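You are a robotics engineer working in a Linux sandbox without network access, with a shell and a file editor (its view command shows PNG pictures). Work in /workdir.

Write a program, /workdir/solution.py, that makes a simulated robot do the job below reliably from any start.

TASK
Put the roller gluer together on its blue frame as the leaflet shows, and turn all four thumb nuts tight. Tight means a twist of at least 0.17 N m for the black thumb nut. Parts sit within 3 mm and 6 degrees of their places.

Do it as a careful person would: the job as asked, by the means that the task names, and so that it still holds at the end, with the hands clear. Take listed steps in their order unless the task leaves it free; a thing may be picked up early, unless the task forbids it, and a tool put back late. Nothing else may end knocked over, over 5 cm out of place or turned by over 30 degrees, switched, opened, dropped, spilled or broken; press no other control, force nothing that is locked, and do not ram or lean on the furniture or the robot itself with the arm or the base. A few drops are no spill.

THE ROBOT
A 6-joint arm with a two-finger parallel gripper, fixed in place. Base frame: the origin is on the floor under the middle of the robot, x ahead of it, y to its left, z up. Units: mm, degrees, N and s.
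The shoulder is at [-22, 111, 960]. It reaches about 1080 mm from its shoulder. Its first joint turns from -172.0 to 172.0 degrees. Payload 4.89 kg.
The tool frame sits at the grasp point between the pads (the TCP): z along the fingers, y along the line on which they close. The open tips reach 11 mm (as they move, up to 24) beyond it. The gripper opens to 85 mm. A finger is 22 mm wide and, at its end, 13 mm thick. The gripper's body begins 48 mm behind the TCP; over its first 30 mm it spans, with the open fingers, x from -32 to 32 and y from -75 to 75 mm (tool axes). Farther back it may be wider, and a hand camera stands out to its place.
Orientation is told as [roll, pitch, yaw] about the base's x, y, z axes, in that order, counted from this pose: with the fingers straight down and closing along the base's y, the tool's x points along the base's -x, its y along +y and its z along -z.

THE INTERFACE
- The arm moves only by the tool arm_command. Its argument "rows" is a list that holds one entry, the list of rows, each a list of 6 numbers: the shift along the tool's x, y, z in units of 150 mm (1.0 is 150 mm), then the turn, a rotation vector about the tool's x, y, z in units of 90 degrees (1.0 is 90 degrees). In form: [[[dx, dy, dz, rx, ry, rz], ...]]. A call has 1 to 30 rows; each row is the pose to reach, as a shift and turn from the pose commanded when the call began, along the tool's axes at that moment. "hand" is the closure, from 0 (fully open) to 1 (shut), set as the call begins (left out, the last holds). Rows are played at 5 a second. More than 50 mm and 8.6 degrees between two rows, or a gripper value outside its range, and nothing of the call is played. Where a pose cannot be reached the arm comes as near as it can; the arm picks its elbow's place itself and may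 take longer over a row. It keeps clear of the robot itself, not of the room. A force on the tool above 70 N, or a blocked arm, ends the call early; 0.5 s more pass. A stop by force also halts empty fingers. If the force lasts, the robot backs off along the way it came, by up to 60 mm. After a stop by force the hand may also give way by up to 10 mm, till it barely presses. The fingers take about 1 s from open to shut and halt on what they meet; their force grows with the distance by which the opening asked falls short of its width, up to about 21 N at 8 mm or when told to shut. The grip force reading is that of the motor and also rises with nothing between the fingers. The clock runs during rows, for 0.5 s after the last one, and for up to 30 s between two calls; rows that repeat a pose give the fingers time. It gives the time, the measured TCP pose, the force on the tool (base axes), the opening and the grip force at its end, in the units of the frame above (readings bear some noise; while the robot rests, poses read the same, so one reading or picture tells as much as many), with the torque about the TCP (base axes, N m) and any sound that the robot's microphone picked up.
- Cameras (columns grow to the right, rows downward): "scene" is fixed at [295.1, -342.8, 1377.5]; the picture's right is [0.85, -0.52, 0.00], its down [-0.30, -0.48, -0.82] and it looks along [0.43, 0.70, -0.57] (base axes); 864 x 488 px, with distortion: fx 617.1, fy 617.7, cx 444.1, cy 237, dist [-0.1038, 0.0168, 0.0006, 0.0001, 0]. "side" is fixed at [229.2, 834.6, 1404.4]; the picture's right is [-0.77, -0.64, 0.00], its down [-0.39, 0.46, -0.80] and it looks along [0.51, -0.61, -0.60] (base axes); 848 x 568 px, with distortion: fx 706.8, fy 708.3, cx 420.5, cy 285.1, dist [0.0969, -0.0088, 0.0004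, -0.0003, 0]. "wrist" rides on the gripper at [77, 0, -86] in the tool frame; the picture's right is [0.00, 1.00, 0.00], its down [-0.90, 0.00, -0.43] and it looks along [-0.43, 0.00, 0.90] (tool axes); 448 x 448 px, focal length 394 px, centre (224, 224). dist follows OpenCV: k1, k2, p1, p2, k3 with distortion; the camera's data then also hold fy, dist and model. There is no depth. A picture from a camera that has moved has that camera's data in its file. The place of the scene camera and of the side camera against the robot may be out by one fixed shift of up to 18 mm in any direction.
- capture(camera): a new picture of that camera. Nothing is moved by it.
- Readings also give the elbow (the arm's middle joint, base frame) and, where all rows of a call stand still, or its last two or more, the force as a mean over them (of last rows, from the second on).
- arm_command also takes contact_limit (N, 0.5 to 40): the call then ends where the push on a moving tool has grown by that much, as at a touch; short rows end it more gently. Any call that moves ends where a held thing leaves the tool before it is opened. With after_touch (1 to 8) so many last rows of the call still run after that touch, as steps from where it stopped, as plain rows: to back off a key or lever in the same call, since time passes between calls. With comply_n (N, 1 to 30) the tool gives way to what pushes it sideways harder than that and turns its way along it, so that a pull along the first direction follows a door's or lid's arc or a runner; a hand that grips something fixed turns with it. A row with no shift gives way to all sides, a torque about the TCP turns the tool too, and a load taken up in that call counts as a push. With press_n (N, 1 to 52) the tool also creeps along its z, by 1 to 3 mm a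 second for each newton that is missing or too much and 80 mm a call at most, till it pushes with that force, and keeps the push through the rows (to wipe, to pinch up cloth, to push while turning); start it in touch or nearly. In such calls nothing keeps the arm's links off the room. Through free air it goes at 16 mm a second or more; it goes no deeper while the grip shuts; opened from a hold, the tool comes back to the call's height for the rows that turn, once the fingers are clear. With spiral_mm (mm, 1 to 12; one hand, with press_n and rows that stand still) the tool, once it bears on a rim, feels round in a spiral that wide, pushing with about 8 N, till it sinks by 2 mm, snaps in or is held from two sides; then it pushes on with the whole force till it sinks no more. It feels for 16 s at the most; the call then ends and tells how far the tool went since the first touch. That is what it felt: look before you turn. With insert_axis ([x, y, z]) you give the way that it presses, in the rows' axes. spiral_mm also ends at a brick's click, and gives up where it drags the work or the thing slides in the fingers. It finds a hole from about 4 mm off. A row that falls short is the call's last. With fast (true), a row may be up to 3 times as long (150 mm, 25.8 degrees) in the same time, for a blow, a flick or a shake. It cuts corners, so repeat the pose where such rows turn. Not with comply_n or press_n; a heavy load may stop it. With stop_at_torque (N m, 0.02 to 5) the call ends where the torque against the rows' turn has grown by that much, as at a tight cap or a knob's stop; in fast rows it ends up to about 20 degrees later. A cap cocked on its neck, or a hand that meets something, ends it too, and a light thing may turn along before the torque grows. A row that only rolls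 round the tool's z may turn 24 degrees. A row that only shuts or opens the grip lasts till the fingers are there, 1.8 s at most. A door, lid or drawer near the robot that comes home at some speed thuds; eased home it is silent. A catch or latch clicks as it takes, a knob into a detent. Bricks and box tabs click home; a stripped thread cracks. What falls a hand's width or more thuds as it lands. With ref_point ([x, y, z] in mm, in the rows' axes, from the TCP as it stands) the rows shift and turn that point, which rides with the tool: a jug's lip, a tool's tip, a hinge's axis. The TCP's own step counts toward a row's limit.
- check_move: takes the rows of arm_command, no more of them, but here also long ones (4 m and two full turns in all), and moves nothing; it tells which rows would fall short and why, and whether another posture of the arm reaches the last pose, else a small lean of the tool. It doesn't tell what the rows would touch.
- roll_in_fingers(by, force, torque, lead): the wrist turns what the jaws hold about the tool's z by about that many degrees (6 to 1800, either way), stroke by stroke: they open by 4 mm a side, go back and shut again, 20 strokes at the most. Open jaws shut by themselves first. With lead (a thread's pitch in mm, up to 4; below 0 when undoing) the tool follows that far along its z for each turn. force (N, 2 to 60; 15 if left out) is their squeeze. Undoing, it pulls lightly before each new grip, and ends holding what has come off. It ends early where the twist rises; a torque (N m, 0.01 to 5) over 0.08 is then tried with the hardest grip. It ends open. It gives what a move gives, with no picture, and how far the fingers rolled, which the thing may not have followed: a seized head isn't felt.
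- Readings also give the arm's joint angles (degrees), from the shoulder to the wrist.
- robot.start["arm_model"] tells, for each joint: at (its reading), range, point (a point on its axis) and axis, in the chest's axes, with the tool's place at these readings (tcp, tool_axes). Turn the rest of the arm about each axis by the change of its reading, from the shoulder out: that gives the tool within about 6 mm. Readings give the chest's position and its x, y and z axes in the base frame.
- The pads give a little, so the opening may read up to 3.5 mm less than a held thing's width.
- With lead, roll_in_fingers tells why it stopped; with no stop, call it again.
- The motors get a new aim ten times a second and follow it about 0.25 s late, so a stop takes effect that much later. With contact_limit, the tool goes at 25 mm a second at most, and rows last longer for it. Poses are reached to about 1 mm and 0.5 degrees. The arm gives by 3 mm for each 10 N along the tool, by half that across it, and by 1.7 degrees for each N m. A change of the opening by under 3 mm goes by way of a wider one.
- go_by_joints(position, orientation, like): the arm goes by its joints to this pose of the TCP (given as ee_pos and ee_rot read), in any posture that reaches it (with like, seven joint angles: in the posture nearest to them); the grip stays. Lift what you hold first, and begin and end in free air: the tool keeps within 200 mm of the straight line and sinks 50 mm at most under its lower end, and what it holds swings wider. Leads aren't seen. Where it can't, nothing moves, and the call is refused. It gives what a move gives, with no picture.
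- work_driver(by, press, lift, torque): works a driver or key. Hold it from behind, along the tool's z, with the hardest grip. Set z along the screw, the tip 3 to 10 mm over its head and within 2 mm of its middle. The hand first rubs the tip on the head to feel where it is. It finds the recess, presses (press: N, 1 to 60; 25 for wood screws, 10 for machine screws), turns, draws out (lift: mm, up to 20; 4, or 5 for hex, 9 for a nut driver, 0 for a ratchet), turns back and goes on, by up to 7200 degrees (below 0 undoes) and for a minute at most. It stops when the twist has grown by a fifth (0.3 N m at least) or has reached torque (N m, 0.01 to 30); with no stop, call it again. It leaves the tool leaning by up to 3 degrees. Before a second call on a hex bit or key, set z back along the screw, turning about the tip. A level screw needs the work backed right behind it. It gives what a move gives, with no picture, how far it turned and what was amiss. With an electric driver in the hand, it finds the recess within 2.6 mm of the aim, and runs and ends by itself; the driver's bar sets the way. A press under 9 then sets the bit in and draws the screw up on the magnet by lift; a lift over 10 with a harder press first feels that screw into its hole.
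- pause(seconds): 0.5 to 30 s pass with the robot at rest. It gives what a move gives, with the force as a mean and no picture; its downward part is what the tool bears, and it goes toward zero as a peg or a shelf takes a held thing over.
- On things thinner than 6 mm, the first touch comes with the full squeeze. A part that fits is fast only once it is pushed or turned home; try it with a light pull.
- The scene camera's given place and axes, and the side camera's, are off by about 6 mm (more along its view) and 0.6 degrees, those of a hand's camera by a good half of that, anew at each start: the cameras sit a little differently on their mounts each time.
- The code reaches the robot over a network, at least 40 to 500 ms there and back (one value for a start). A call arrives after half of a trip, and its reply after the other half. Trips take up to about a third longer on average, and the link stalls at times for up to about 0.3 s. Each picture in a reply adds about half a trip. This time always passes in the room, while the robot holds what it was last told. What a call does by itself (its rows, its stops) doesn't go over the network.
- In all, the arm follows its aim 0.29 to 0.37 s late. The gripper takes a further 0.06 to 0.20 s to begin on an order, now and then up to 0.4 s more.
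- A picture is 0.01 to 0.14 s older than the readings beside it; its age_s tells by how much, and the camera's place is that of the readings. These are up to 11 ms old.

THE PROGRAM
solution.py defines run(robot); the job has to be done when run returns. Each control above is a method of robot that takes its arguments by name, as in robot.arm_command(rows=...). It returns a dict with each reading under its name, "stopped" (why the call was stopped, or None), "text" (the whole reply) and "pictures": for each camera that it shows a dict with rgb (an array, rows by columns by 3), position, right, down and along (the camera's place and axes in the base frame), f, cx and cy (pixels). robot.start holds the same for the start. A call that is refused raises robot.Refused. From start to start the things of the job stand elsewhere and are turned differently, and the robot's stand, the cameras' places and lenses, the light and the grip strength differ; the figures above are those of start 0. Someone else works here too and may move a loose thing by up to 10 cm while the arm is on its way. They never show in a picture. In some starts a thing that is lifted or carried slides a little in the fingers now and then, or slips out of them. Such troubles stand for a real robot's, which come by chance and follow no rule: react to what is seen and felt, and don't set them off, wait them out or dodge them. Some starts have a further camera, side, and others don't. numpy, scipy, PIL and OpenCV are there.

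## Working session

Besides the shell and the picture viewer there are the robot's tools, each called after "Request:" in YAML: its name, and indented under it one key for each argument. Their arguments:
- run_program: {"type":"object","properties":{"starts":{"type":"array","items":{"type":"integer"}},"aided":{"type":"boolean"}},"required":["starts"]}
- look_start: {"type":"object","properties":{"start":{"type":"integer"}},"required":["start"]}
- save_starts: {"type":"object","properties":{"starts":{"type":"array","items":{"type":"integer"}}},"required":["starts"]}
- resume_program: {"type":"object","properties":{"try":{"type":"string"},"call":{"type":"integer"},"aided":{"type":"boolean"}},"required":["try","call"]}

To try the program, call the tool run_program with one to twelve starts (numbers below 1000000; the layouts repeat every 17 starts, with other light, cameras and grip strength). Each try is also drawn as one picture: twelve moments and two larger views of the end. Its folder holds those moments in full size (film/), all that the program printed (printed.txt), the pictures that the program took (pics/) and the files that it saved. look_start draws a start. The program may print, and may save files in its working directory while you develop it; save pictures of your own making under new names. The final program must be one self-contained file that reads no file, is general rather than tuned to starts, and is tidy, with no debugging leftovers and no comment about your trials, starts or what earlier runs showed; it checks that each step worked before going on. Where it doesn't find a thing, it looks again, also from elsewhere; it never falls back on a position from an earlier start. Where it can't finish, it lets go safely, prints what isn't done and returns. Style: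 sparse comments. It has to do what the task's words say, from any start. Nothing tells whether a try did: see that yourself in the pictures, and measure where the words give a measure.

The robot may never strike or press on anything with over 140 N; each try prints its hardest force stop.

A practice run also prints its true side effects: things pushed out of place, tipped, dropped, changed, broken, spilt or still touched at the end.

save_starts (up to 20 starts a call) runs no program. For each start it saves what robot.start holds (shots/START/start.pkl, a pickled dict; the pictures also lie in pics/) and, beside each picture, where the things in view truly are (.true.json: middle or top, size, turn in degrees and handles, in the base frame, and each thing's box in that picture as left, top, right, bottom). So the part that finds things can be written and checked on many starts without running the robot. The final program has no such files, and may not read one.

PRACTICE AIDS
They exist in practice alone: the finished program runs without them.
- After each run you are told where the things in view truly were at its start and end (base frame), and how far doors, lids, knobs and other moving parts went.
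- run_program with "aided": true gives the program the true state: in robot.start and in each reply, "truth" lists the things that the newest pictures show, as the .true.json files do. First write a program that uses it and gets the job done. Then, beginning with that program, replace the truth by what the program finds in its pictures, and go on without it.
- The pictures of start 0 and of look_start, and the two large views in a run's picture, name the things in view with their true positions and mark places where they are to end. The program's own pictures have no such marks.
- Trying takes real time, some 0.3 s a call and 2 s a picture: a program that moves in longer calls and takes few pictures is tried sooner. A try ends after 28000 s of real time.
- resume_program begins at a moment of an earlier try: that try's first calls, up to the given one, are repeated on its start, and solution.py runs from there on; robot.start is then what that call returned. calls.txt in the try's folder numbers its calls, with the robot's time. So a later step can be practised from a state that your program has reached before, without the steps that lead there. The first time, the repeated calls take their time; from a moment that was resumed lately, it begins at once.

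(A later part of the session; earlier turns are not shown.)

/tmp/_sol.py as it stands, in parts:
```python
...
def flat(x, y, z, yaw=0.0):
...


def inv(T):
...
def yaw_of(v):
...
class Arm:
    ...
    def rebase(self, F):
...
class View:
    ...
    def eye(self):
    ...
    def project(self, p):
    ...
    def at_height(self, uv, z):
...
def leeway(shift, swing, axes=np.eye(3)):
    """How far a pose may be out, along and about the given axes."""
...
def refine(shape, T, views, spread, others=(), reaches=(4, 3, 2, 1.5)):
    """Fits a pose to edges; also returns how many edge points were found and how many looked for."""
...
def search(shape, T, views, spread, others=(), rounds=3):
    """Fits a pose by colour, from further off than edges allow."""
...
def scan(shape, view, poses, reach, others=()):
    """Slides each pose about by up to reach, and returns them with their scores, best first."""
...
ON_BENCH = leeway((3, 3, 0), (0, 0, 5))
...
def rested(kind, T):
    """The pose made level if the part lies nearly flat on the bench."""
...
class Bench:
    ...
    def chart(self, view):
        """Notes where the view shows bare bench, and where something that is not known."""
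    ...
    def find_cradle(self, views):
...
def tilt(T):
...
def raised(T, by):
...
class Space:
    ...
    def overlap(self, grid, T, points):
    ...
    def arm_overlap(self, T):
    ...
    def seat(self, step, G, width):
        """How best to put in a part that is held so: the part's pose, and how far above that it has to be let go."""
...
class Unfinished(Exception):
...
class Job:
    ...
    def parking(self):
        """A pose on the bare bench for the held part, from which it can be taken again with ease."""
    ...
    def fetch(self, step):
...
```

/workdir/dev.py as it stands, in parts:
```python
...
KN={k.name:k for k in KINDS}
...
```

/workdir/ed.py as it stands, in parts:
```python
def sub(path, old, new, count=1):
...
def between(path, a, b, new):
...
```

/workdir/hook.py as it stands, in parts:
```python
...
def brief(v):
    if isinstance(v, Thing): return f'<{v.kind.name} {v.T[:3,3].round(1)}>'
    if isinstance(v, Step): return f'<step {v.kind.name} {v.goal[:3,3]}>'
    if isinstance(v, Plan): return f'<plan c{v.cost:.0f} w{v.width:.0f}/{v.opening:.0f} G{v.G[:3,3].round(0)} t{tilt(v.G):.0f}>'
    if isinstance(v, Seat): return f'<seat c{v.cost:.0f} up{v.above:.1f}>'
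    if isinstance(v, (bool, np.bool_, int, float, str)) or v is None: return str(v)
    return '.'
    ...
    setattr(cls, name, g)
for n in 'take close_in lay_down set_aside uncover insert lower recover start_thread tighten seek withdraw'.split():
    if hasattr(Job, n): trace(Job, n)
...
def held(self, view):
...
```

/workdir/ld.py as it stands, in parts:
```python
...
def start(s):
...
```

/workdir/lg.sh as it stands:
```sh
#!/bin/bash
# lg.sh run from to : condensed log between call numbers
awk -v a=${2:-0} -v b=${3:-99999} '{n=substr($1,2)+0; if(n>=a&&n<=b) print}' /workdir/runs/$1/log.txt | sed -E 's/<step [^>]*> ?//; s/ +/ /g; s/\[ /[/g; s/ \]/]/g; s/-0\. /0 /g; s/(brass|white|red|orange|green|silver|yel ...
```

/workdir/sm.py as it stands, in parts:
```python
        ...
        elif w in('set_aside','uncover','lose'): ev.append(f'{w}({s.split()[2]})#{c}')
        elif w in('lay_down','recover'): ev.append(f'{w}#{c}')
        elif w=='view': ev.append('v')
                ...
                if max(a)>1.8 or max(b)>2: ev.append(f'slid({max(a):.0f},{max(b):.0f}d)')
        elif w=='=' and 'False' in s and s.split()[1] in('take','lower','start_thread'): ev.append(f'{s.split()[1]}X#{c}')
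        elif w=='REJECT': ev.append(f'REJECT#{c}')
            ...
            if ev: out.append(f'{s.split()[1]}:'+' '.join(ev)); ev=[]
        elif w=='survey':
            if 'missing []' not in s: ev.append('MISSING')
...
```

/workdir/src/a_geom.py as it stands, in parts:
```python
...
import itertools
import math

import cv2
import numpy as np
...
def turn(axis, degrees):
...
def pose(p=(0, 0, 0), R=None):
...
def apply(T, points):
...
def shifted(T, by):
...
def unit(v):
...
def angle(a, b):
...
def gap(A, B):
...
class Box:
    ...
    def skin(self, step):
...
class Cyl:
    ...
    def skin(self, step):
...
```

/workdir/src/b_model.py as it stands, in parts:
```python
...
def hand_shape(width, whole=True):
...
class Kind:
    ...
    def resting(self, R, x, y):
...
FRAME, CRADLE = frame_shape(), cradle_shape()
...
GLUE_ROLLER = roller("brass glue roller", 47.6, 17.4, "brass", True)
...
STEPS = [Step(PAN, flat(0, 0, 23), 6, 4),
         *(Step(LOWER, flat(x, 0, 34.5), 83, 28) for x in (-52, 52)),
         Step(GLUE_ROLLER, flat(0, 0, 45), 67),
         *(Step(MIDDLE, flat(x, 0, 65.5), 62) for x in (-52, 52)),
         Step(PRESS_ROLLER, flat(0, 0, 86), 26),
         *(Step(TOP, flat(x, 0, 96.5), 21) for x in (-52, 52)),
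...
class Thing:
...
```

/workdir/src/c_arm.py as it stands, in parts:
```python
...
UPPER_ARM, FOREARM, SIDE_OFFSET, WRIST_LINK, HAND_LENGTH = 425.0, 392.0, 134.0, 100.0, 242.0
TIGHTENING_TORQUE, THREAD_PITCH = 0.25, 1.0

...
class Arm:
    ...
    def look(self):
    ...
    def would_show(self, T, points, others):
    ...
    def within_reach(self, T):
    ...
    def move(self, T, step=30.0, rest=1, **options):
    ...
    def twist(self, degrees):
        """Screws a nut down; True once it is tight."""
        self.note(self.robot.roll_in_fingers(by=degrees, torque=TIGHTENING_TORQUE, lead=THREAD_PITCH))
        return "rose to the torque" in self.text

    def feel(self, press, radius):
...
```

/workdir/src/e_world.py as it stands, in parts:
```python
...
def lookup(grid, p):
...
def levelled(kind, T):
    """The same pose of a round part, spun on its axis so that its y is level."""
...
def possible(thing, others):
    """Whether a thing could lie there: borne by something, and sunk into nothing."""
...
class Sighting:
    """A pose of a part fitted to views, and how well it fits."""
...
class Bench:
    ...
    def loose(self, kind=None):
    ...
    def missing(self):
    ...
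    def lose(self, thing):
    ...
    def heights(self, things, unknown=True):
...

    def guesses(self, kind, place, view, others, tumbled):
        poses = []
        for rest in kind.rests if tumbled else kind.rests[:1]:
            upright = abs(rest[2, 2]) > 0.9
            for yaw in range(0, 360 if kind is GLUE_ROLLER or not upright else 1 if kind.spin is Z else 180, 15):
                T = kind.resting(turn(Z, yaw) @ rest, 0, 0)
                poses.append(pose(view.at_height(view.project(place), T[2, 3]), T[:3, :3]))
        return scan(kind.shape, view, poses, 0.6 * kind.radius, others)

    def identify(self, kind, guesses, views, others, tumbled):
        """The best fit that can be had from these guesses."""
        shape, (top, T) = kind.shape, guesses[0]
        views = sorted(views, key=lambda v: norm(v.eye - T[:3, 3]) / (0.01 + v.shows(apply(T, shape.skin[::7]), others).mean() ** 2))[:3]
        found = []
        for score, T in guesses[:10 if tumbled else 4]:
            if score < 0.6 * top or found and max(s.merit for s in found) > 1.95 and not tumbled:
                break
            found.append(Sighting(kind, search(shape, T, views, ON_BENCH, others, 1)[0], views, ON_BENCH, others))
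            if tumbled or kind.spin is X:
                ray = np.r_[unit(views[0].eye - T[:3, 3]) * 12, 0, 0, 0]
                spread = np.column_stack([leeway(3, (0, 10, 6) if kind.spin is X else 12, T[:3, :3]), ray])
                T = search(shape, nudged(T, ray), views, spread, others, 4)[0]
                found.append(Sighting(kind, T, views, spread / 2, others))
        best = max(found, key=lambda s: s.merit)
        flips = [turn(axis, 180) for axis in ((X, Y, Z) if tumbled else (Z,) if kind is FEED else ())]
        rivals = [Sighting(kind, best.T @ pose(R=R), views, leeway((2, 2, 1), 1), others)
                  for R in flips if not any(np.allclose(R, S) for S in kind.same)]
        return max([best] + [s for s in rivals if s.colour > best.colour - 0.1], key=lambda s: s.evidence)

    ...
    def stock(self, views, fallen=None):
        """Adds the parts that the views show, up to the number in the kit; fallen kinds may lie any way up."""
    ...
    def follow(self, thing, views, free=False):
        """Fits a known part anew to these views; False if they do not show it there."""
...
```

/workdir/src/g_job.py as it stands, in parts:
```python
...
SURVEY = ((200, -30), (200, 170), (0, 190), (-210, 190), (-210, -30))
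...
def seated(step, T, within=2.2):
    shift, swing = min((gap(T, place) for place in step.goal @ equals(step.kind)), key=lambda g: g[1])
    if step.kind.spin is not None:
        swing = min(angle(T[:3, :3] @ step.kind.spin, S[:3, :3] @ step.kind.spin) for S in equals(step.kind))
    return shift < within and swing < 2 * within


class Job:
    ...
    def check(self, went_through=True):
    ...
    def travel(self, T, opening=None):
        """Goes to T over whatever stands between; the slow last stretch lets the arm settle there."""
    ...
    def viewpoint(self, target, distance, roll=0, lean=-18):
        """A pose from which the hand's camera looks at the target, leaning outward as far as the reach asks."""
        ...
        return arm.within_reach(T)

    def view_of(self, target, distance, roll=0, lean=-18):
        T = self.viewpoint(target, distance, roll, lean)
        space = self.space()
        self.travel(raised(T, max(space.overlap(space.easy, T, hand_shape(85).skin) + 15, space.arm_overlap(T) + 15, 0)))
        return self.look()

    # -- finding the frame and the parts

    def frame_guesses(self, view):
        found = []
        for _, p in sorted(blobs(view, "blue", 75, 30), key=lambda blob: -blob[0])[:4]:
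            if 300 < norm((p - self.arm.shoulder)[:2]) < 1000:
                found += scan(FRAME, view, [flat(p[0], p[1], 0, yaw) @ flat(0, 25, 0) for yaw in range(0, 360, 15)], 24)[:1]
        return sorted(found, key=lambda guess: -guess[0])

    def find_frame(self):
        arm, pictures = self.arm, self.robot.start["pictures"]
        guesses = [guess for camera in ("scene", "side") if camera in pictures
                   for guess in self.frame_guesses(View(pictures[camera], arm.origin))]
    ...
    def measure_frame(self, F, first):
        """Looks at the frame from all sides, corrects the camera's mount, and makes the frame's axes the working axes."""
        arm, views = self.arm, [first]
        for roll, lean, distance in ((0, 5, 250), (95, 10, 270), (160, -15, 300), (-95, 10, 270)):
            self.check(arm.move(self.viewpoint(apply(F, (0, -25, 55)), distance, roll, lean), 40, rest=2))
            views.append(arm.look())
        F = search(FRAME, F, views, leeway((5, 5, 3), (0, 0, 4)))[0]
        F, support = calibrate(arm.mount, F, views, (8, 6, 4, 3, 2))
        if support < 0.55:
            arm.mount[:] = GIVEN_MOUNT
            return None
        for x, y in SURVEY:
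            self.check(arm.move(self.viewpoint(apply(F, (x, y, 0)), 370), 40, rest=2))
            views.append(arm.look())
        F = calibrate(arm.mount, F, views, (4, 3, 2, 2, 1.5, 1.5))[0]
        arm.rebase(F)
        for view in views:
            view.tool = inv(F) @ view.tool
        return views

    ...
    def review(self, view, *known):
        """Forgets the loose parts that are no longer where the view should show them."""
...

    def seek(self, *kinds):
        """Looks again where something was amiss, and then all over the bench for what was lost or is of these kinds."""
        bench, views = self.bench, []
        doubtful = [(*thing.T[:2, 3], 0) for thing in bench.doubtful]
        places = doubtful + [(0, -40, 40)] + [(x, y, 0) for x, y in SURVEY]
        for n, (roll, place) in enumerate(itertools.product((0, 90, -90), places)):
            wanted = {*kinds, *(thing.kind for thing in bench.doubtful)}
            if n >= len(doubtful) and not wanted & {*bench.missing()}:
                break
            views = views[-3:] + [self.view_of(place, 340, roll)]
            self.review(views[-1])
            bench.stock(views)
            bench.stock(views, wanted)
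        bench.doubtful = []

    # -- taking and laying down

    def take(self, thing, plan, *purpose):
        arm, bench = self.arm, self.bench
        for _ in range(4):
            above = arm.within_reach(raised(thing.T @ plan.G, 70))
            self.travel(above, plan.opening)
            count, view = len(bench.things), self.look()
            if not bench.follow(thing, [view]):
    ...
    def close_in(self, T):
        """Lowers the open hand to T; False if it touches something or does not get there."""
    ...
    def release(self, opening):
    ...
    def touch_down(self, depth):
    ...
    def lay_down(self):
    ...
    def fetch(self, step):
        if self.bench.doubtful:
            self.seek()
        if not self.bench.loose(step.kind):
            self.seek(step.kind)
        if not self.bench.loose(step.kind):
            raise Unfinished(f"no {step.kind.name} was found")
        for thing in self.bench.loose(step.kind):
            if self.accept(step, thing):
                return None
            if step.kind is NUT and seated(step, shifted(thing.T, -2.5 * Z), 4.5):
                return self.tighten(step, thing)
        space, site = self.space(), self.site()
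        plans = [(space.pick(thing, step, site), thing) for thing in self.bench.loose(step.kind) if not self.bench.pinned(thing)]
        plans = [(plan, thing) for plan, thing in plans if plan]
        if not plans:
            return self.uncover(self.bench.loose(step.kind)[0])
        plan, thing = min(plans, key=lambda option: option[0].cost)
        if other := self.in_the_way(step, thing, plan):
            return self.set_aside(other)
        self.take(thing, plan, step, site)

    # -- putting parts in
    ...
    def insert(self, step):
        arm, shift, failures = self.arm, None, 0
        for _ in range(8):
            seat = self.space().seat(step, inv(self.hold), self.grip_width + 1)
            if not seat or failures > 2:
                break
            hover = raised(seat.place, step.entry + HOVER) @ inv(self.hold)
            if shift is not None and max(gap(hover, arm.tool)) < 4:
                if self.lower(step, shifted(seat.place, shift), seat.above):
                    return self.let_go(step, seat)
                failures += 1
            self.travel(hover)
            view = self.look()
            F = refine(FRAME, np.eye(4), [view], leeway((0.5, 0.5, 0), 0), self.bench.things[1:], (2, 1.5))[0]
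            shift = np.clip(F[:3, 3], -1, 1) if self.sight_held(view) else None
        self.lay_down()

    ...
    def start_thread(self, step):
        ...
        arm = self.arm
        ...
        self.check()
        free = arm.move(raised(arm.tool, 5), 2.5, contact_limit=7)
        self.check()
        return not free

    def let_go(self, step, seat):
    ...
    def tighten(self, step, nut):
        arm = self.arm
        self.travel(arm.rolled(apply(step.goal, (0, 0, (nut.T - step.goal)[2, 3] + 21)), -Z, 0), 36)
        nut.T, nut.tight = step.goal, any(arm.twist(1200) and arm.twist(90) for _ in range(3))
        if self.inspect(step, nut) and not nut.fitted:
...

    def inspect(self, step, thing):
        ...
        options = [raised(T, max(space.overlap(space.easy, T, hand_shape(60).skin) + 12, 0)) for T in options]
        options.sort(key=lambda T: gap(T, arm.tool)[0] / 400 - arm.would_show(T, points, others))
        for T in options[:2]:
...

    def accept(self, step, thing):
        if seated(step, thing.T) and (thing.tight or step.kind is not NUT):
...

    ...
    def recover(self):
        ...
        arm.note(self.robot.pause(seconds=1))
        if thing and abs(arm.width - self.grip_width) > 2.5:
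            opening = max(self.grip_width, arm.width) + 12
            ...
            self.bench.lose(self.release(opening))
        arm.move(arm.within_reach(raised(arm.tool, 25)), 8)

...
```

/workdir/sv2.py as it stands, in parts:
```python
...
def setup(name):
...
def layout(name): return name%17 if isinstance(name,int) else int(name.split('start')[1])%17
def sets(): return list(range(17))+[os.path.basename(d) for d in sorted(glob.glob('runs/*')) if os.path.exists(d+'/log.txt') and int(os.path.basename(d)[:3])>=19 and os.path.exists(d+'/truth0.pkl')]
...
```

View /tmp/a.png

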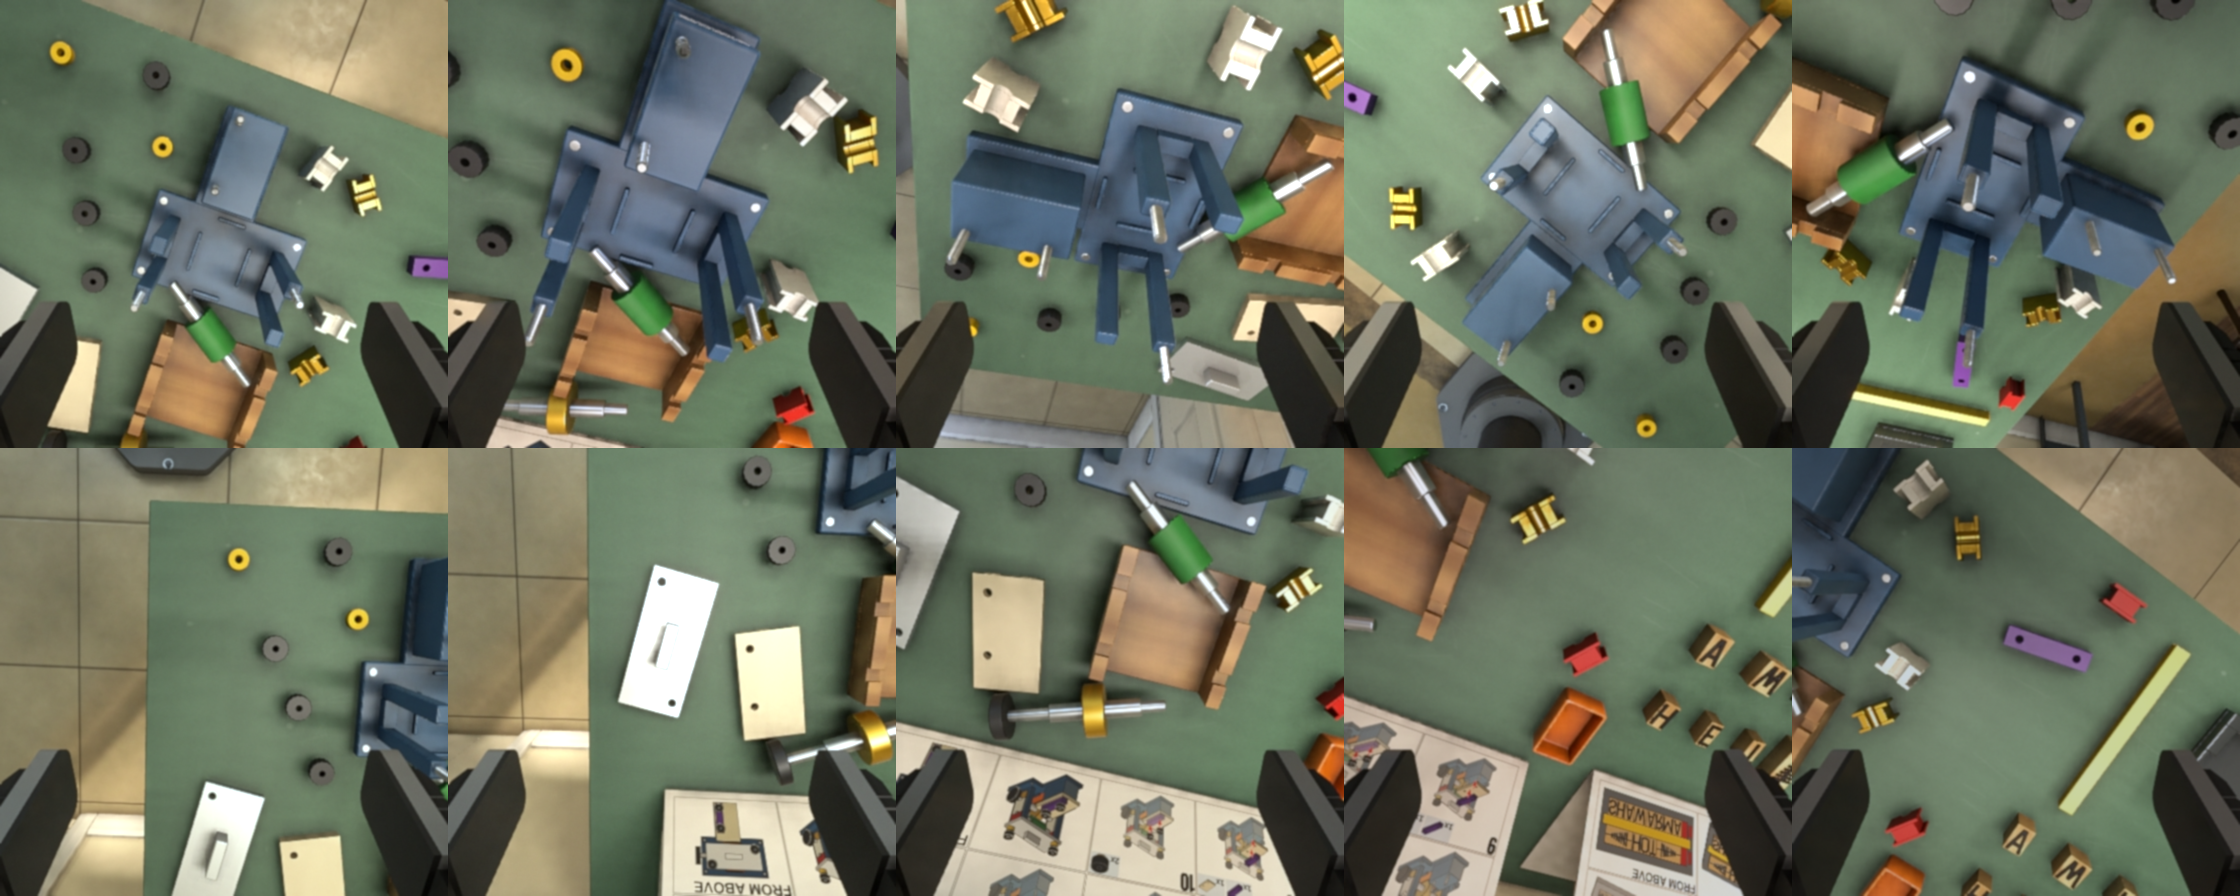

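```bash
cd /workdir && cat > t18.py <<'E'
from sv2 import *
ims=[]
for name in sets():
    V,F=setup(name); B=Bench(); t=time.time(); B.find_cradle(V); 
    if len(B.things)<2: print(name,'NONE'); continue
    T=B.things[1].T; _,a,b=refine(CRADLE,T,V,ON_BENCH,B.things[:1],(1.5,)); T2,a2,b2=refine(CRADLE,T@flat(0,0,0,90),V,ON_BENCH,B.things[:1])
    print(name,layout(name),T[:2,3],round(yaw_of(T[:,0])%180),round(a/b,2),round(a2/b2,2),round(time.time()-t,1),flush=True)
E
OMP_NUM_THREADS=1 python t18.py
```

```text
0 0 [-38.83 127.38] 87 0.32 0.34 3.9
1 1 [-38.5  138.46] 90 0.35 0.43 3.4
2 2 [-29.9  134.95] 0 0.94 0.22 3.8
3 3 [-30.12 134.84] 0 0.97 0.25 3.3
4 4 [-29.99 134.89] 0 0.97 0.3 3.2
5 5 [-29.99 135.03] 0 0.9 0.17 3.1
6 6 [-33.64 120.23] 93 0.37 0.5 3.2
7 7 [-29.93 134.91] 0 0.91 0.27 3.2
8 8 [-42.82 138.63] 91 0.33 0.47 3.3
9 9 [-29.88 134.96] 0 0.94 0.22 3.5
10 10 [-34.28 135.23] 179 0.94 0.27 3.1
11 11 [-30.09 126.15] 2 0.91 0.24 3.4
12 12 [-30.14 135.26] 0 0.9 0.22 3.4
13 13 [-29.95 134.98] 0 0.84 0.24 3.3
14 14 [-30.03 134.98] 0 0.97 0.34 3.1
15 15 [-29.89 135.02] 0 0.95 0.22 3.2
16 16 [-29.87 134.97] 0 0.96 0.23 3.3
019_start19 2 [-29.92 134.89] 0 0.91 0.17 3.2
019_start20 3 [-29.9  135.15] 180 0.91 0.22 3.2
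019_start24 7 [-30.01 134.87] 0 0.89 0.28 3.3
019_start29 12 [-30.07 135.19] 0 0.88 0.26 3.0
021_start34 0 [-26.4  122.86] 176 0.91 0.21 2.7
021_start36 2 [-29.85 134.98] 0 0.92 0.16 2.2
021_start38 4 [-29.95 134.91] 180 0.97 0.33 2.7
021_start46 12 [-30.2  135.42] 0 0.85 0.19 2.2
022_start39 5 [-29.94 134.95] 0 0.95 0.25 2.1
022_start40 6 [-25.1  117.22] 3 0.91 0.22 2.3
022_start41 7 [-29.95 134.9 ] 0 0.86 0.22 2.0
022_start42 8 [-29.9  135.05] 0 0.94 0.27 1.9
022_start45 11 [-31.92 129.43] 92 0.28 0.86 2.2
022_start47 13 [-21.12 138.51] 90 0.43 0.32 2.4
022_start48 14 [-29.97 134.93] 0 0.92 0.31 2.3
022_start63 12 [-30.11 135.23] 0 0.93 0.25 2.1
```

```bash
cd /workdir && python - <<'E'
from ed import *
between('src/e_world.py','''        if guesses:
            T, score = search(CRADLE''','''    def stock(''','''        fits = []
        for _, guess in sorted(guesses, key=lambda guess: -guess[0])[:2]:
            for yaw in (0, 90):
                T, score = search(CRADLE, guess @ flat(0, 0, 0, yaw), views, leeway((8, 8, 0), (0, 0, 5)), self.things)
                T, found, count = refine(CRADLE, T, views, ON_BENCH, self.things, (8, 6, 4, 3, 2, 1.5))
                fits += [(found / max(count, 1), T)] * bool(score > 0.3)
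            if fits and max(support for support, _ in fits) > 0.75:
                break
        if fits:
            self.things.append(Thing(CRADLE, max(fits, key=lambda fit: fit[0])[1]))

''')
E
grep -n "def stock" -B16 -A3 src/e_world.py; cat ed.py; sed -i 's/for name in sets():/import sys\nfor name in sets()[int(sys.argv[1])::2]:/' t18.py; (OMP_NUM_THREADS=1 python t18.py 0 > /tmp/o0 & OMP_NUM_THREADS=1 python t18.py 1 > /tmp/o1; wait); cat /tmp/o0 /tmp/o1 | awk '{print}' | tr '\n' ';'
```

```text
181-                    yield seen
182-
183-    def find_cradle(self, views):
184-        guesses = [scan(CRADLE, view, [flat(p[0], p[1], 0, yaw) for yaw in range(0, 180, 15)], 24, self.things)[0]
185-                   for view in views for contrast, p in blobs(view, "wood", 60, 20) if contrast > 0.15 and norm(p) < 320]
186-        fits = []
187-        for _, guess in sorted(guesses, key=lambda guess: -guess[0])[:2]:
188-            for yaw in (0, 90):
189-                T, score = search(CRADLE, guess @ flat(0, 0, 0, yaw), views, leeway((8, 8, 0), (0, 0, 5)), self.things)
190-                T, found, count = refine(CRADLE, T, views, ON_BENCH, self.things, (8, 6, 4, 3, 2, 1.5))
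191-                fits += [(found / max(count, 1), T)] * bool(score > 0.3)
192-            if fits and max(support for support, _ in fits) > 0.75:
193-                break
194-        if fits:
195-            self.things.append(Thing(CRADLE, max(fits, key=lambda fit: fit[0])[1]))
196-
197:    def stock(self, views, fallen=None):
198-        """Adds the parts that the views show, up to the number in the kit; fallen kinds may lie any way up."""
199-        for kind in KINDS:
200-            missing, found = self.missing().count(kind), []
def sub(path, old, new, count=1):
    path='/workdir/'+path
    s=open(path).read(); assert s.count(old)>=1, (path, old[:60]); open(path,'w').write(s.replace(old,new,count))
def between(path, a, b, new):
    path='/workdir/'+path
    s=open(path).read(); i=s.index(a); j=s.index(b,i) if b else len(s); open(path,'w').write(s[:i]+new+s[j:])
0 0 [-26.44 122.86] 177 0.9 0.21 3.4;2 2 [-29.9  134.95] 0 0.94 0.22 3.0;4 4 [-29.99 134.89] 0 0.97 0.3 3.0;6 6 [-24.92 117.3 ] 3 0.95 0.21 3.5;8 8 [-29.92 134.93] 0 0.96 0.32 3.8;10 10 [-34.28 135.23] 179 0.94 0.27 3.6;12 12 [-30.14 135.26] 0 0.9 0.23 3.9;14 14 [-30.03 134.98] 0 0.97 0.34 4.0;16 16 [-29.87 134.97] 0 0.96 0.23 3.1;019_start20 3 [-29.9  135.15] 180 0.91 0.22 3.4;019_start29 12 [-30.07 135.19] 0 0.88 0.26 3.2;021_start36 2 [-29.85 134.97] 0 0.92 0.17 3.7;021_start46 12 [-30.2  135.43] 0 0.85 0.18 4.1;022_start40 6 [-25.1  117.22] 3 0.91 0.22 3.6;022_start42 8 [-29.9  135.05] 0 0.94 0.27 3.0;022_start47 13 [-29.93 134.98] 0 0.8 0.26 2.8;022_start63 12 [-30.11 135.23] 0 0.93 0.24 3.0;1 1 [-29.9  134.97] 180 0.9 0.23 4.1;3 3 [-30.11 134.84] 0 0.97 0.25 3.8;5 5 [-29.99 135.03] 0 0.9 0.17 3.7;7 7 [-29.93 134.91] 0 0.91 0.27 3.7;9 9 [-29.89 134.96] 0 0.94 0.22 3.0;11 11 [-30.09 126.15] 2 0.91 0.24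 3.1;13 13 [-29.95 134.98] 0 0.84 0.23 3.7;15 15 [-29.89 135.02] 0 0.95 0.22 3.6;019_start19 2 [-29.92 134.89] 0 0.91 0.17 2.9;019_start24 7 [-30.01 134.87] 0 0.89 0.28 3.9;021_start34 0 [-26.4  122.86] 176 0.91 0.21 3.5;021_start38 4 [-29.95 134.91] 180 0.97 0.33 3.0;022_start39 5 [-29.94 134.95] 0 0.95 0.25 3.5;022_start41 7 [-29.95 134.9 ] 0 0.86 0.22 3.4;022_start45 11 [-29.89 126.21] 2 0.86 0.23 3.2;022_start48 14 [-29.98 134.93] 0 0.92 0.31 2.9;
```

```bash
cd /workdir && grep -h "roll_in_fingers" runs/02*/log.txt runs/019*/log.txt | sed -E 's/^\[[^]]*\] +//; s/mean force[^|]*\|//' | sed -E "s/'torque.*-> //" | sed -E 's/rolled: ([1-9])[0-9][0-9]([^0-9]|$)/rolled: \1xx\2/' | sort | uniq -c | sort -rn | cut -c1-330; ./lg.sh 022_start40 190 202 300; ./lg.sh 022_start42 260 268 300
```

```text
     30 roll_in_fingers {'by': 1200,  fingers rolled: 1050.0 | strokes: 7
     28 roll_in_fingers {'by': 90,  fingers rolled: 0.0 | strokes: 2 | stopped: the twist at the wrist rose to the torque asked for
     15 roll_in_fingers {'by': 1200,  fingers rolled: 6xx.0 | strokes: 6 | stopped: the twist at the wrist rose to the torque asked for
      5 roll_in_fingers {'by': 1200,  fingers rolled: 7xx.0 | strokes: 7 | stopped: the twist at the wrist rose to the torque asked for
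      4 roll_in_fingers {'by': 1200,  fingers rolled: 7xx.0 | strokes: 6 | stopped: the twist at the wrist rose to the torque asked for
      4 roll_in_fingers {'by': 1200,  fingers rolled: 6xx.0 | strokes: 7 | stopped: the twist at the wrist rose to the torque asked for
      1 roll_in_fingers {'by': 90,  fingers rolled: 7.0 | strokes: 2 | stopped: the twist at the wrist rose to the torque asked for
      1 roll_in_fingers {'by': 90,  fingers rolled: 1.0 | strokes: 2 | stopped: the twist at the wrist rose to the torque asked for
      1 roll_in_fingers {'by': 1200,  fingers rolled: 7xx.0 | strokes: 6
      1 roll_in_fingers {'by': 1200,  fingers rolled: 7.0 | strokes: 2 | stopped: the twist at the wrist rose to the torque asked for
      1 roll_in_fingers {'by': 1200,  fingers rolled: 6xx.0 | strokes: 6 | stopped: it turns too hard, or the strokes slip, at about 0.23 N m
      1 roll_in_fingers {'by': 1200,  fingers rolled: 0.0 | strokes: 2 | stopped: the twist at the wrist rose to the torque asked for
[190 793s] play True to [51.56 19.53 159.32] err [0.32 0.14 -0.7] 0.36 f [-0.4 -1.7 4.4]
[191 795s] play False to [51.88 19.67 163.62] err [0. 0. -5.] 0.10 f [0.6 -1. -0.6]
[191 795s] = start_thread True
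[191 795s] at [0.38 0.28 4.03] shift [-0.01 -0.14 0.]
[192 797s] tighten <thumb nut [52. 19.5 138.]>
[195 878s] roll_in_fingers {'by': 1200, 'torque': 0.25, 'lead': 1.0} ->  fingers rolled: 1050.0 | strokes: 7
[196 976s] roll_in_fingers {'by': 1200, 'torque': 0.25, 'lead': 1.0} ->  fingers rolled: 679.0 | strokes: 6 | stopped: it turns too hard, or the strokes slip, at about 0.23 N m
[197 1019s] roll_in_fingers {'by': 1200, 'torque': 0.25, 'lead': 1.0} ->  fingers rolled: 7.0 | strokes: 2 | stopped: the twist at the wrist rose to the torque asked for
[198 1049s] roll_in_fingers {'by': 90, 'torque': 0.25, 'lead': 1.0} ->  fingers rolled: 0.0 | strokes: 2 | stopped: the twist at the wrist rose to the torque asked for
[201 1055s] follow [51] thumb nut True (0.75 0.96 0.94 sh1.0) d [-0.03 -0.09 -1.36] [-1.1 -0.7 -0.]
[201 1055s] ACCEPT 13 thumb nut [0.2 -0.52 -0.25]
[201 1055s] take <thumb nut [170.8 -147.2 8.]> <plan c0 w24/36 G[0. 0. 21.] t0> .
[262 1473s] roll_in_fingers {'by': 1200, 'torque': 0.25, 'lead': 1.0} ->  fingers rolled: 1050.0 | strokes: 7
[263 1570s] roll_in_fingers {'by': 1200, 'torque': 0.25, 'lead': 1.0} ->  fingers rolled: 720.0 | strokes: 6
[264 1606s] roll_in_fingers {'by': 1200, 'torque': 0.25, 'lead': 1.0} ->  fingers rolled: 0.0 | strokes: 2 | stopped: the twist at the wrist rose to the torque asked for
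[265 1629s] roll_in_fingers {'by': 90, 'torque': 0.25, 'lead': 1.0} ->  fingers rolled: 0.0 | strokes: 2 | stopped: the twist at the wrist rose to the torque asked for
[268 1634s] follow [78] thumb nut True (0.80 0.97 0.96 sh1.0) d [0.38 -0.15 -0.09] [-1.3 -1.5 -0.]
[268 1634s] ACCEPT 14 thumb nut [0.36 -0.13 -0.16]
[268 1635s] take <feed plate [92.9 130.5 5.]> <plan c2 w58/71 G[0. 0. 16.] t0> .
```

```bash
cd /workdir && python - <<'E'
from ed import *
sub('src/a_geom.py','import math\n','import math\nimport re\n')
sub('src/c_arm.py','TIGHTENING_TORQUE, THREAD_PITCH = 0.25, 1.0','TIGHTENING_TORQUE, ENOUGH_TORQUE, THREAD_PITCH = 0.25, 0.195, 1.0')
sub('src/c_arm.py','''        return "rose to the torque" in self.text
''','''        slipped = re.search(r"at about ([\\d.]+) N m", self.text)
        return "rose to the torque" in self.text or bool(slipped) and float(slipped[1]) > ENOUGH_TORQUE
''')
# world
between('src/e_world.py','''    def guesses(self''','''    def identify(''','''    def floors(self, kind, place, view):
        """The heights of the known surfaces on which a part seen in this direction could be lying."""
        middle = kind.resting(np.eye(3), 0, 0)[2, 3]
        z = np.arange(140.0, 2, -1)
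        below = lookup(self.heights(self.things, False), view.at_height(view.project(place), z[:, None] + middle))
        found = z[np.abs(below - z) <= 0.5]
        return [*found[np.diff(found, prepend=999) < -8][:2], 0]

    def guesses(self, kind, place, view, others, tumbled):
        poses, floors = [], self.floors(kind, place, view) if tumbled else [0]
        for rest, floor in itertools.product(kind.rests if tumbled else kind.rests[:1], floors):
            upright = abs(rest[2, 2]) > 0.9
            for yaw in range(0, 360 if kind is GLUE_ROLLER or not upright else 1 if kind.spin is Z else 180, 15):
                T = kind.resting(turn(Z, yaw) @ rest, 0, 0)
                poses.append(pose(view.at_height(view.project(place), T[2, 3] + floor), T[:3, :3]))
        return scan(kind.shape, view, poses, 0.6 * kind.radius, others)

''')
between('src/e_world.py','''        fits = []
        for _, guess''','''    def stock(''','''        guesses, fits = sorted(guesses, key=lambda guess: -guess[0])[:2], []
        for (_, guess), yaw in itertools.product(guesses, (0, 90)):
            T, score = search(CRADLE, guess @ flat(0, 0, 0, yaw), views, leeway((8, 8, 0), (0, 0, 5)), self.things)
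            T, found, count = refine(CRADLE, T, views, ON_BENCH, self.things, (8, 6, 4, 3, 2, 1.5))
            if score > 0.3:
                fits.append((found / max(count, 1), T))
        if fits:
            self.things.append(Thing(CRADLE, max(fits, key=lambda fit: fit[0])[1]))

    def find_in_place(self, step, view):
        """Adds the step's part if it has dropped into its place, or hangs on the way there."""
        kind = step.kind
        if kind in self.missing():
            seen = max((Sighting(kind, step.goal @ flat(0, 0, height), [view], leeway((1.5, 1.5, 3), 2), self.things)
                        for height in np.arange(0, step.entry + 3, 4)), key=lambda s: s.merit)
            if seen.sound and possible(Thing(kind.shape, seen.T), self.things):
                self.things.append(Thing(kind.shape, levelled(kind, seen.T), kind))

''')
# job
sub('src/g_job.py','return shift < within and swing < 2 * within','return shift < within and swing < 5.5')
between('src/g_job.py','''    def view_of(self''','''    # -- finding the frame''','''    def view_of(self, target, distance, roll=0, lean=-18):
        T = self.viewpoint(target, distance, roll, lean)
        space = self.space()
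        self.travel(raised(T, max(space.overlap(space.easy, T, hand_shape(85).skin) + 15, space.arm_overlap(T) + 15, 0)), 85)
        return self.look()

    def second_view(self, thing, first):
        """A view of the thing from a side that tells its depth in the first."""
        p, points, others = thing.T[:3, 3], apply(thing.T, thing.shape.skin[::5]), self.bench.others(thing)

        def merit(option):
            T = self.viewpoint(p, 230, *option)
            parallax = angle((T @ self.arm.mount)[:3, 3] - p, first.eye - p)
            return self.arm.would_show(T, points, others) + min(parallax, 22) / 40 - gap(T, self.arm.tool)[1] / 1000

        return self.view_of(p, 230, *max(itertools.product((0, 90, -90, 160), (-20, 5)), key=merit))

''')
between('src/g_job.py','''    def seek(self''','''    # -- taking and laying''','''    def confirm(self, thing, first):
        """Keeps a part that one view has shown only if another shows it too."""
        second = self.second_view(thing, first)
        if not (self.bench.follow(thing, [first, second], free=True) and self.bench.follow(thing, [second], free=True)):
            self.bench.things.remove(thing)

    def seek(self, step):
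        """Looks again where something was amiss, and then all over the bench for what was lost or is needed now."""
        bench, views = self.bench, []
        doubtful = [(*thing.T[:2, 3], 0) for thing in bench.doubtful]
        places = doubtful + [(0, -40, 40)] + [(x, y, 0) for x, y in SURVEY]
        for n, (roll, place) in enumerate(itertools.product((0, 90, -90), places)):
            wanted = {thing.kind for thing in bench.doubtful} | (set() if bench.loose(step.kind) else {step.kind})
            if n >= len(doubtful) and not wanted & {*bench.missing()}:
                break
            views = views[-3:] + [self.view_of(place, 340, roll)]
            self.review(views[-1])
            bench.stock(views)
            known = list(bench.things)
            bench.find_in_place(step, views[-1])
            bench.stock(views, wanted)
            for thing in bench.others(*known):
                self.confirm(thing, views[-1])
        bench.doubtful = []

''')
sub('src/g_job.py','''        if self.bench.doubtful:
            self.seek()
        if not self.bench.loose(step.kind):
            self.seek(step.kind)
''','''        if self.bench.doubtful or not self.bench.loose(step.kind):
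            self.seek(step)
''')
sub('src/g_job.py','''        self.take(thing, plan, step, site)
''','''        if self.take(thing, plan, step, site) and not self.direct:
            self.lay_down()
''')
sub('src/g_job.py','''        free = arm.move(raised(arm.tool, 5), 2.5, contact_limit=7)
        self.check()
        return not free
''','''        before = arm.tool
        arm.move(raised(before, 5), 2.5, contact_limit=6)
        self.check()
        return (arm.tool - before)[2, 3] < 2.5
''')
sub('src/g_job.py','arm.twist(90) for _ in range(3))','arm.twist(90) for _ in range(4))')
between('src/g_job.py','''        options.sort(key=lambda T: gap(T, arm.tool)[0] / 400''','''    def accept(''','''        self.travel(min(options, key=lambda T: gap(T, arm.tool)[0] / 400 - arm.would_show(T, points, others)), max(arm.width, 60))
        views, expected = [self.look()], thing.T
        if self.bench.follow(thing, views, free=True):
            ray = unit(thing.T[:3, 3] - views[0].eye)
            thing.T = shifted(thing.T, ray * np.clip((step.goal - thing.T)[:3, 3] @ ray, -2, 2))
            if self.accept(step, thing):
                return True
        views, thing.T = views + [self.second_view(thing, views[0])], expected
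        if not self.bench.follow(thing, views, free=True):
            self.bench.lose(thing)
            return False
        self.accept(step, thing)
        return True

''')
between('src/g_job.py','''        if thing and abs(arm.width''','''        arm.move(arm.within_reach(raised(arm.tool, 25)), 8)''','''        if thing and arm.width < 0.7:
            thing.T, self.held = arm.tool @ self.hold, None
            self.bench.lose(thing)
        elif thing and abs(arm.width - self.grip_width) > 2.5:
            opening = max(self.grip_width, arm.width) + 12
            self.grip_width, self.hold = arm.width, shifted(self.hold, thing.shape.radius * Z)
            self.touch_down(thing.shape.radius)
            self.bench.lose(self.release(opening))
''')
sub('src/g_job.py','for _ in range(8):\n            seat','for _ in range(7):\n            seat')
E
grep -n "def take" -A34 src/g_job.py | head -50
```

```text
178:    def take(self, thing, plan, *purpose):
179-        arm, bench = self.arm, self.bench
180-        for _ in range(4):
181-            above = arm.within_reach(raised(thing.T @ plan.G, 70))
182-            self.travel(above, plan.opening)
183-            count, view = len(bench.things), self.look()
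184-            if not bench.follow(thing, [view]):
185-                bench.lose(thing)
186-            self.review(view, thing)
187-            if len(bench.things) < count:
188-                return False
189-            T = thing.T @ plan.G
190-            if self.space().cost(T, plan.width, plan.opening) == np.inf:
191-                plan = self.space().pick(thing, *purpose)
192-                if not plan:
193-                    return False
194-            elif max(gap(above, arm.within_reach(raised(T, 70)))) < 3:
195-                break
196-        T = thing.T @ plan.G
197-        arrived = self.close_in(T)
198-        if arrived:
199-            arm.grip(0)
200-        if not arrived or not 0.85 * plan.width - 4 < arm.width < plan.width + 3:
201-            thing.shunned.append(T)
202-            bench.doubtful.append(thing)
203-            if arrived:
204-                arm.grip(plan.opening)
205-            return False
206-        hold = inv(arm.tool) @ T @ inv(plan.H)
207-        self.held, self.grip_width, thing.shunned = thing, arm.width, []
208-        self.hold = shifted(hold, (inv(plan.H) - hold)[1, 3] * Y)
209-        return True
210-
211-    def close_in(self, T):
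212-        """Lowers the open hand to T; False if it touches something or does not get there."""
```

```bash
cd /workdir && python - <<'E'
from ed import *
sub('src/g_job.py','''    def take(self, thing, plan, *purpose):
        arm, bench = self.arm, self.bench
''','''    def take(self, thing, plan, *purpose):
        """Picks the thing up; returns the plan by which it is held, or None."""
        arm, bench = self.arm, self.bench
''')
s=open('src/g_job.py').read(); a=s.index('    def take('); b=s.index('    def close_in(')
s=s[:a]+s[a:b].replace('return False','return None').replace('return True','return plan')+s[b:]
s=s.replace('''        if self.take(thing, plan, step, site) and not self.direct:
''','''        plan = self.take(thing, plan, step, site)
        if plan and not plan.direct:
''')
open('src/g_job.py','w').write(s)
sub('hook.py',"t{tilt(v.G):.0f}>'","t{tilt(v.G):.0f}{\"\" if v.direct else \" ASIDE\"}>'")
sub('hook.py',"start_thread tighten seek","start_thread tighten seek confirm second_view")
sub('sm.py',"elif w=='=' and 'False' in s and s.split()[1] in('take','lower','start_thread')","elif w=='=' and 'False' in s and s.split()[1] in('close_in','lower','start_thread')")
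sub('sm.py',"elif w in('lay_down','recover'): ev","elif w in('lay_down','recover','confirm','second_view'): ev")
sub('sm.py',"        elif w=='survey':","        elif w=='take' and ('ASIDE' in s and 'step' in s): ev.append('regrasp')\n        elif w=='survey':")
E
cat t15.py; ls cache | tr '\n' ' '
```

```text
# cross-combine frame poses and arrangements: which far/near parts cannot be gripped?
from sv2 import *
import sys
class Fake:
    def __init__(s,st): s.start=st
for j in (0,1,2,3,4,5,7,9,10,11,12,13,14,15,16):
    th=pickle.load(open(f'cache/things{j}.pkl','rb')); V,_=setup(j); B=Bench()
    B.things+=[Thing(KN[n].shape if n else CRADLE,T,KN.get(n)) for n,T in th[1:]]
    for v in V: B.chart(v)
    for i in eval(sys.argv[1]):
        F,m=pickle.load(open(f'cache/{i}.pkl','rb')); arm=Arm(Fake(ld.start(i))); arm.rebase(F); sp=Space(arm,B,B.things); msg=[]
        for t in B.loose():
            d=norm((t.T[:3,3]-arm.shoulder)[:2])
            if 960<d<1085 or d<400:
                p=sp.pick(t)
                if not p:
                    alone=Space(arm,B,B.others(*[o for o in B.loose() if o is not t])).pick(t)
                    msg.append(f'{t.kind.name.split(" ",1)[1]} d{d:.0f} {t.T[:2,3].round()} '+('crowded' if alone else 'NONE'))
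        print(j,i,msg,flush=True)
0.pkl 019_start19.pkl 019_start20.pkl 019_start24.pkl 019_start29.pkl 021_start34.pkl 021_start36.pkl 021_start38.pkl 021_start46.pkl 022_start39.pkl 022_start40.pkl 022_start41.pkl 022_start42.pkl 022_start45.pkl 022_start47.pkl 022_start48.pkl 022_start63.pkl 1.pkl 10.pkl 11.pkl 12.pkl 13.pkl 14.pkl 15.pkl 16.pkl 2.pkl 3.pkl 4.pkl 5.pkl 6.pkl 7.pkl 8.pkl 9.pkl things0.pkl things1.pkl things10.pkl things11.pkl things12.pkl things13.pkl things14.pkl things15.pkl things16.pkl things2.pkl things3.pkl things4.pkl things5.pkl things7.pkl things9.pkl 
```

```bash
cd /workdir && (OMP_NUM_THREADS=1 python sv2.py 'sets()[0::2]' > /tmp/o0 2>&1 & OMP_NUM_THREADS=1 python sv2.py 'sets()[1::2]' > /tmp/o1 2>&1; wait); cat /tmp/o0 /tmp/o1 | cut -c1-160
cat > t19.py <<'E'
# planning dry run on cached layouts: t19.py "[(arrangement, frame pose), ...]"
from sv2 import *
import sys
class Fake:
    def __init__(s,st): s.start=st
def dry(j,i,moves=None):
    th=pickle.load(open(f'cache/things{j}.pkl','rb')); V,_=setup(j)
    job=Job(Fake(ld.start(i))); B=job.bench; arm=job.arm
    B.things+=[Thing(KN[n].shape if n else CRADLE,T,KN.get(n)) for n,T in th[1:]]
    for v in V: B.chart(v)
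    if moves: moves(job)
    arm.rebase(pickle.load(open(f'cache/{i}.pkl','rb'))[0]); out=[]
    def take(thing,plan,*p):
        job.held,job.hold,job.grip_width=thing,inv(plan.H),plan.width; arm.reading=inv(arm.origin)@thing.T@plan.G
        if plan.cost>22 or not plan.direct: out.append(f'{len(job.done)+1}:{thing.kind.name.split(" ",1)[1]} c{plan.cost:.0f} w{plan.width:.0f} t{tilt(thing.T@plan.G):.0f}'+('' if plan.direct else '>aside'))
        return plan
    def lay_down():
        job.held.T=rested(job.held.kind,job.parking()); job.held=None
    job.take,job.lay_down=take,lay_down
    try:
        for n,step in enumerate(STEPS):
            for _ in range(8):
                job.fetch(step)
                if job.held:
                    if not job.space().seat(step,inv(job.hold),job.grip_width+1): out.append('NOSEAT'); lay_down(); continue
                    job.held.T,job.held.fitted,job.held=step.goal,True,None; job.done.append(step); break
            else: raise Unfinished('LOOP')
    except Unfinished as e: out.append('FAIL '+str(e))
    return out
if __name__=='__main__':
    for j,i in eval(sys.argv[1]):
        if os.path.exists(f'cache/things{j}.pkl'): t=time.time(); print(j,i,dry(j,i),round(time.time()-t),flush=True)
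E
```

```text
0 20 [] [('glue', [0.7, 0.85, 0.73])] 18
2 20 [] [('bridge', [0.79, 0.83, 0.89])] 14
4 20 [] [('lower', [0.65, 1.0, 0.79])] 16
6 20 ['purple guide bar off 3.5 yaw 6'] [('guide', [0.72, 0.74, 0.64])] 14
8 20 ['cream feed plate off 3.5 yaw 0'] [('feed', [0.82, 0.75, 0.93])] 21
10 20 [] [('feed', [0.68, 0.88, 0.84])] 12
12 20 [] [('feed', [0.64, 0.89, 0.83])] 14
14 20 [] [('feed', [0.83, 0.83, 0.93])] 11
16 20 [] [('press', [0.76, 0.87, 0.93])] 14
019_start20 20 [] [('glue', [0.67, 0.94, 0.93])] 12
019_start29 20 [] [('lower', [0.57, 0.89, 0.73])] 24
021_start36 20 [] [('bridge', [0.77, 0.78, 0.88])] 15
021_start46 20 [] [('feed', [0.57, 0.84, 0.78])] 18
022_start40 20 ['purple guide bar off 3.3 yaw 0'] [('guide', [0.78, 0.65, 0.77])] 30
022_start42 18 ['MISSING brass glue roller', 'MISSING cream feed plate'] [('lower', [0.66, 0.91, 0.93])] 35
022_start47 20 [] [('feed', [0.62, 0.84, 0.79])] 25
022_start63 20 [] [('lower', [0.62, 0.9, 0.7])] 19
1 20 [] [('glue', [0.66, 0.87, 0.96])] 18
3 20 [] [('glue', [0.66, 0.82, 0.78])] 16
5 20 [] [('feed', [0.58, 0.63, 0.73])] 21
7 20 [] [('feed', [0.69, 0.85, 0.88])] 14
9 20 [] [('feed', [0.68, 0.83, 0.86])] 18
11 20 [] [('feed', [0.74, 0.86, 0.89])] 11
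13 20 ['orange glue pan off 2.9 yaw 1'] [('feed', [0.65, 0.82, 0.85])] 15
15 20 [] [('feed', [0.67, 0.89, 0.85])] 14
019_start19 20 [] [('glue', [0.68, 0.9, 0.93])] 19
019_start24 20 [] [('feed', [0.68, 0.88, 0.83])] 18
021_start34 20 [] [('feed', [0.77, 0.83, 0.89])] 12
021_start38 20 [] [('glue', [0.83, 0.83, 0.77])] 11
022_start39 20 [] [('bridge', [0.71, 0.9, 0.82])] 12
022_start41 20 [] [('feed', [0.67, 0.78, 0.87])] 27
022_start45 20 ['brass glue roller off 25.5 yaw -180'] [('glue', [0.58, 0.68, 0.95])] 22
022_start48 20 [] [('bridge', [0.73, 0.86, 0.89])] 19
```

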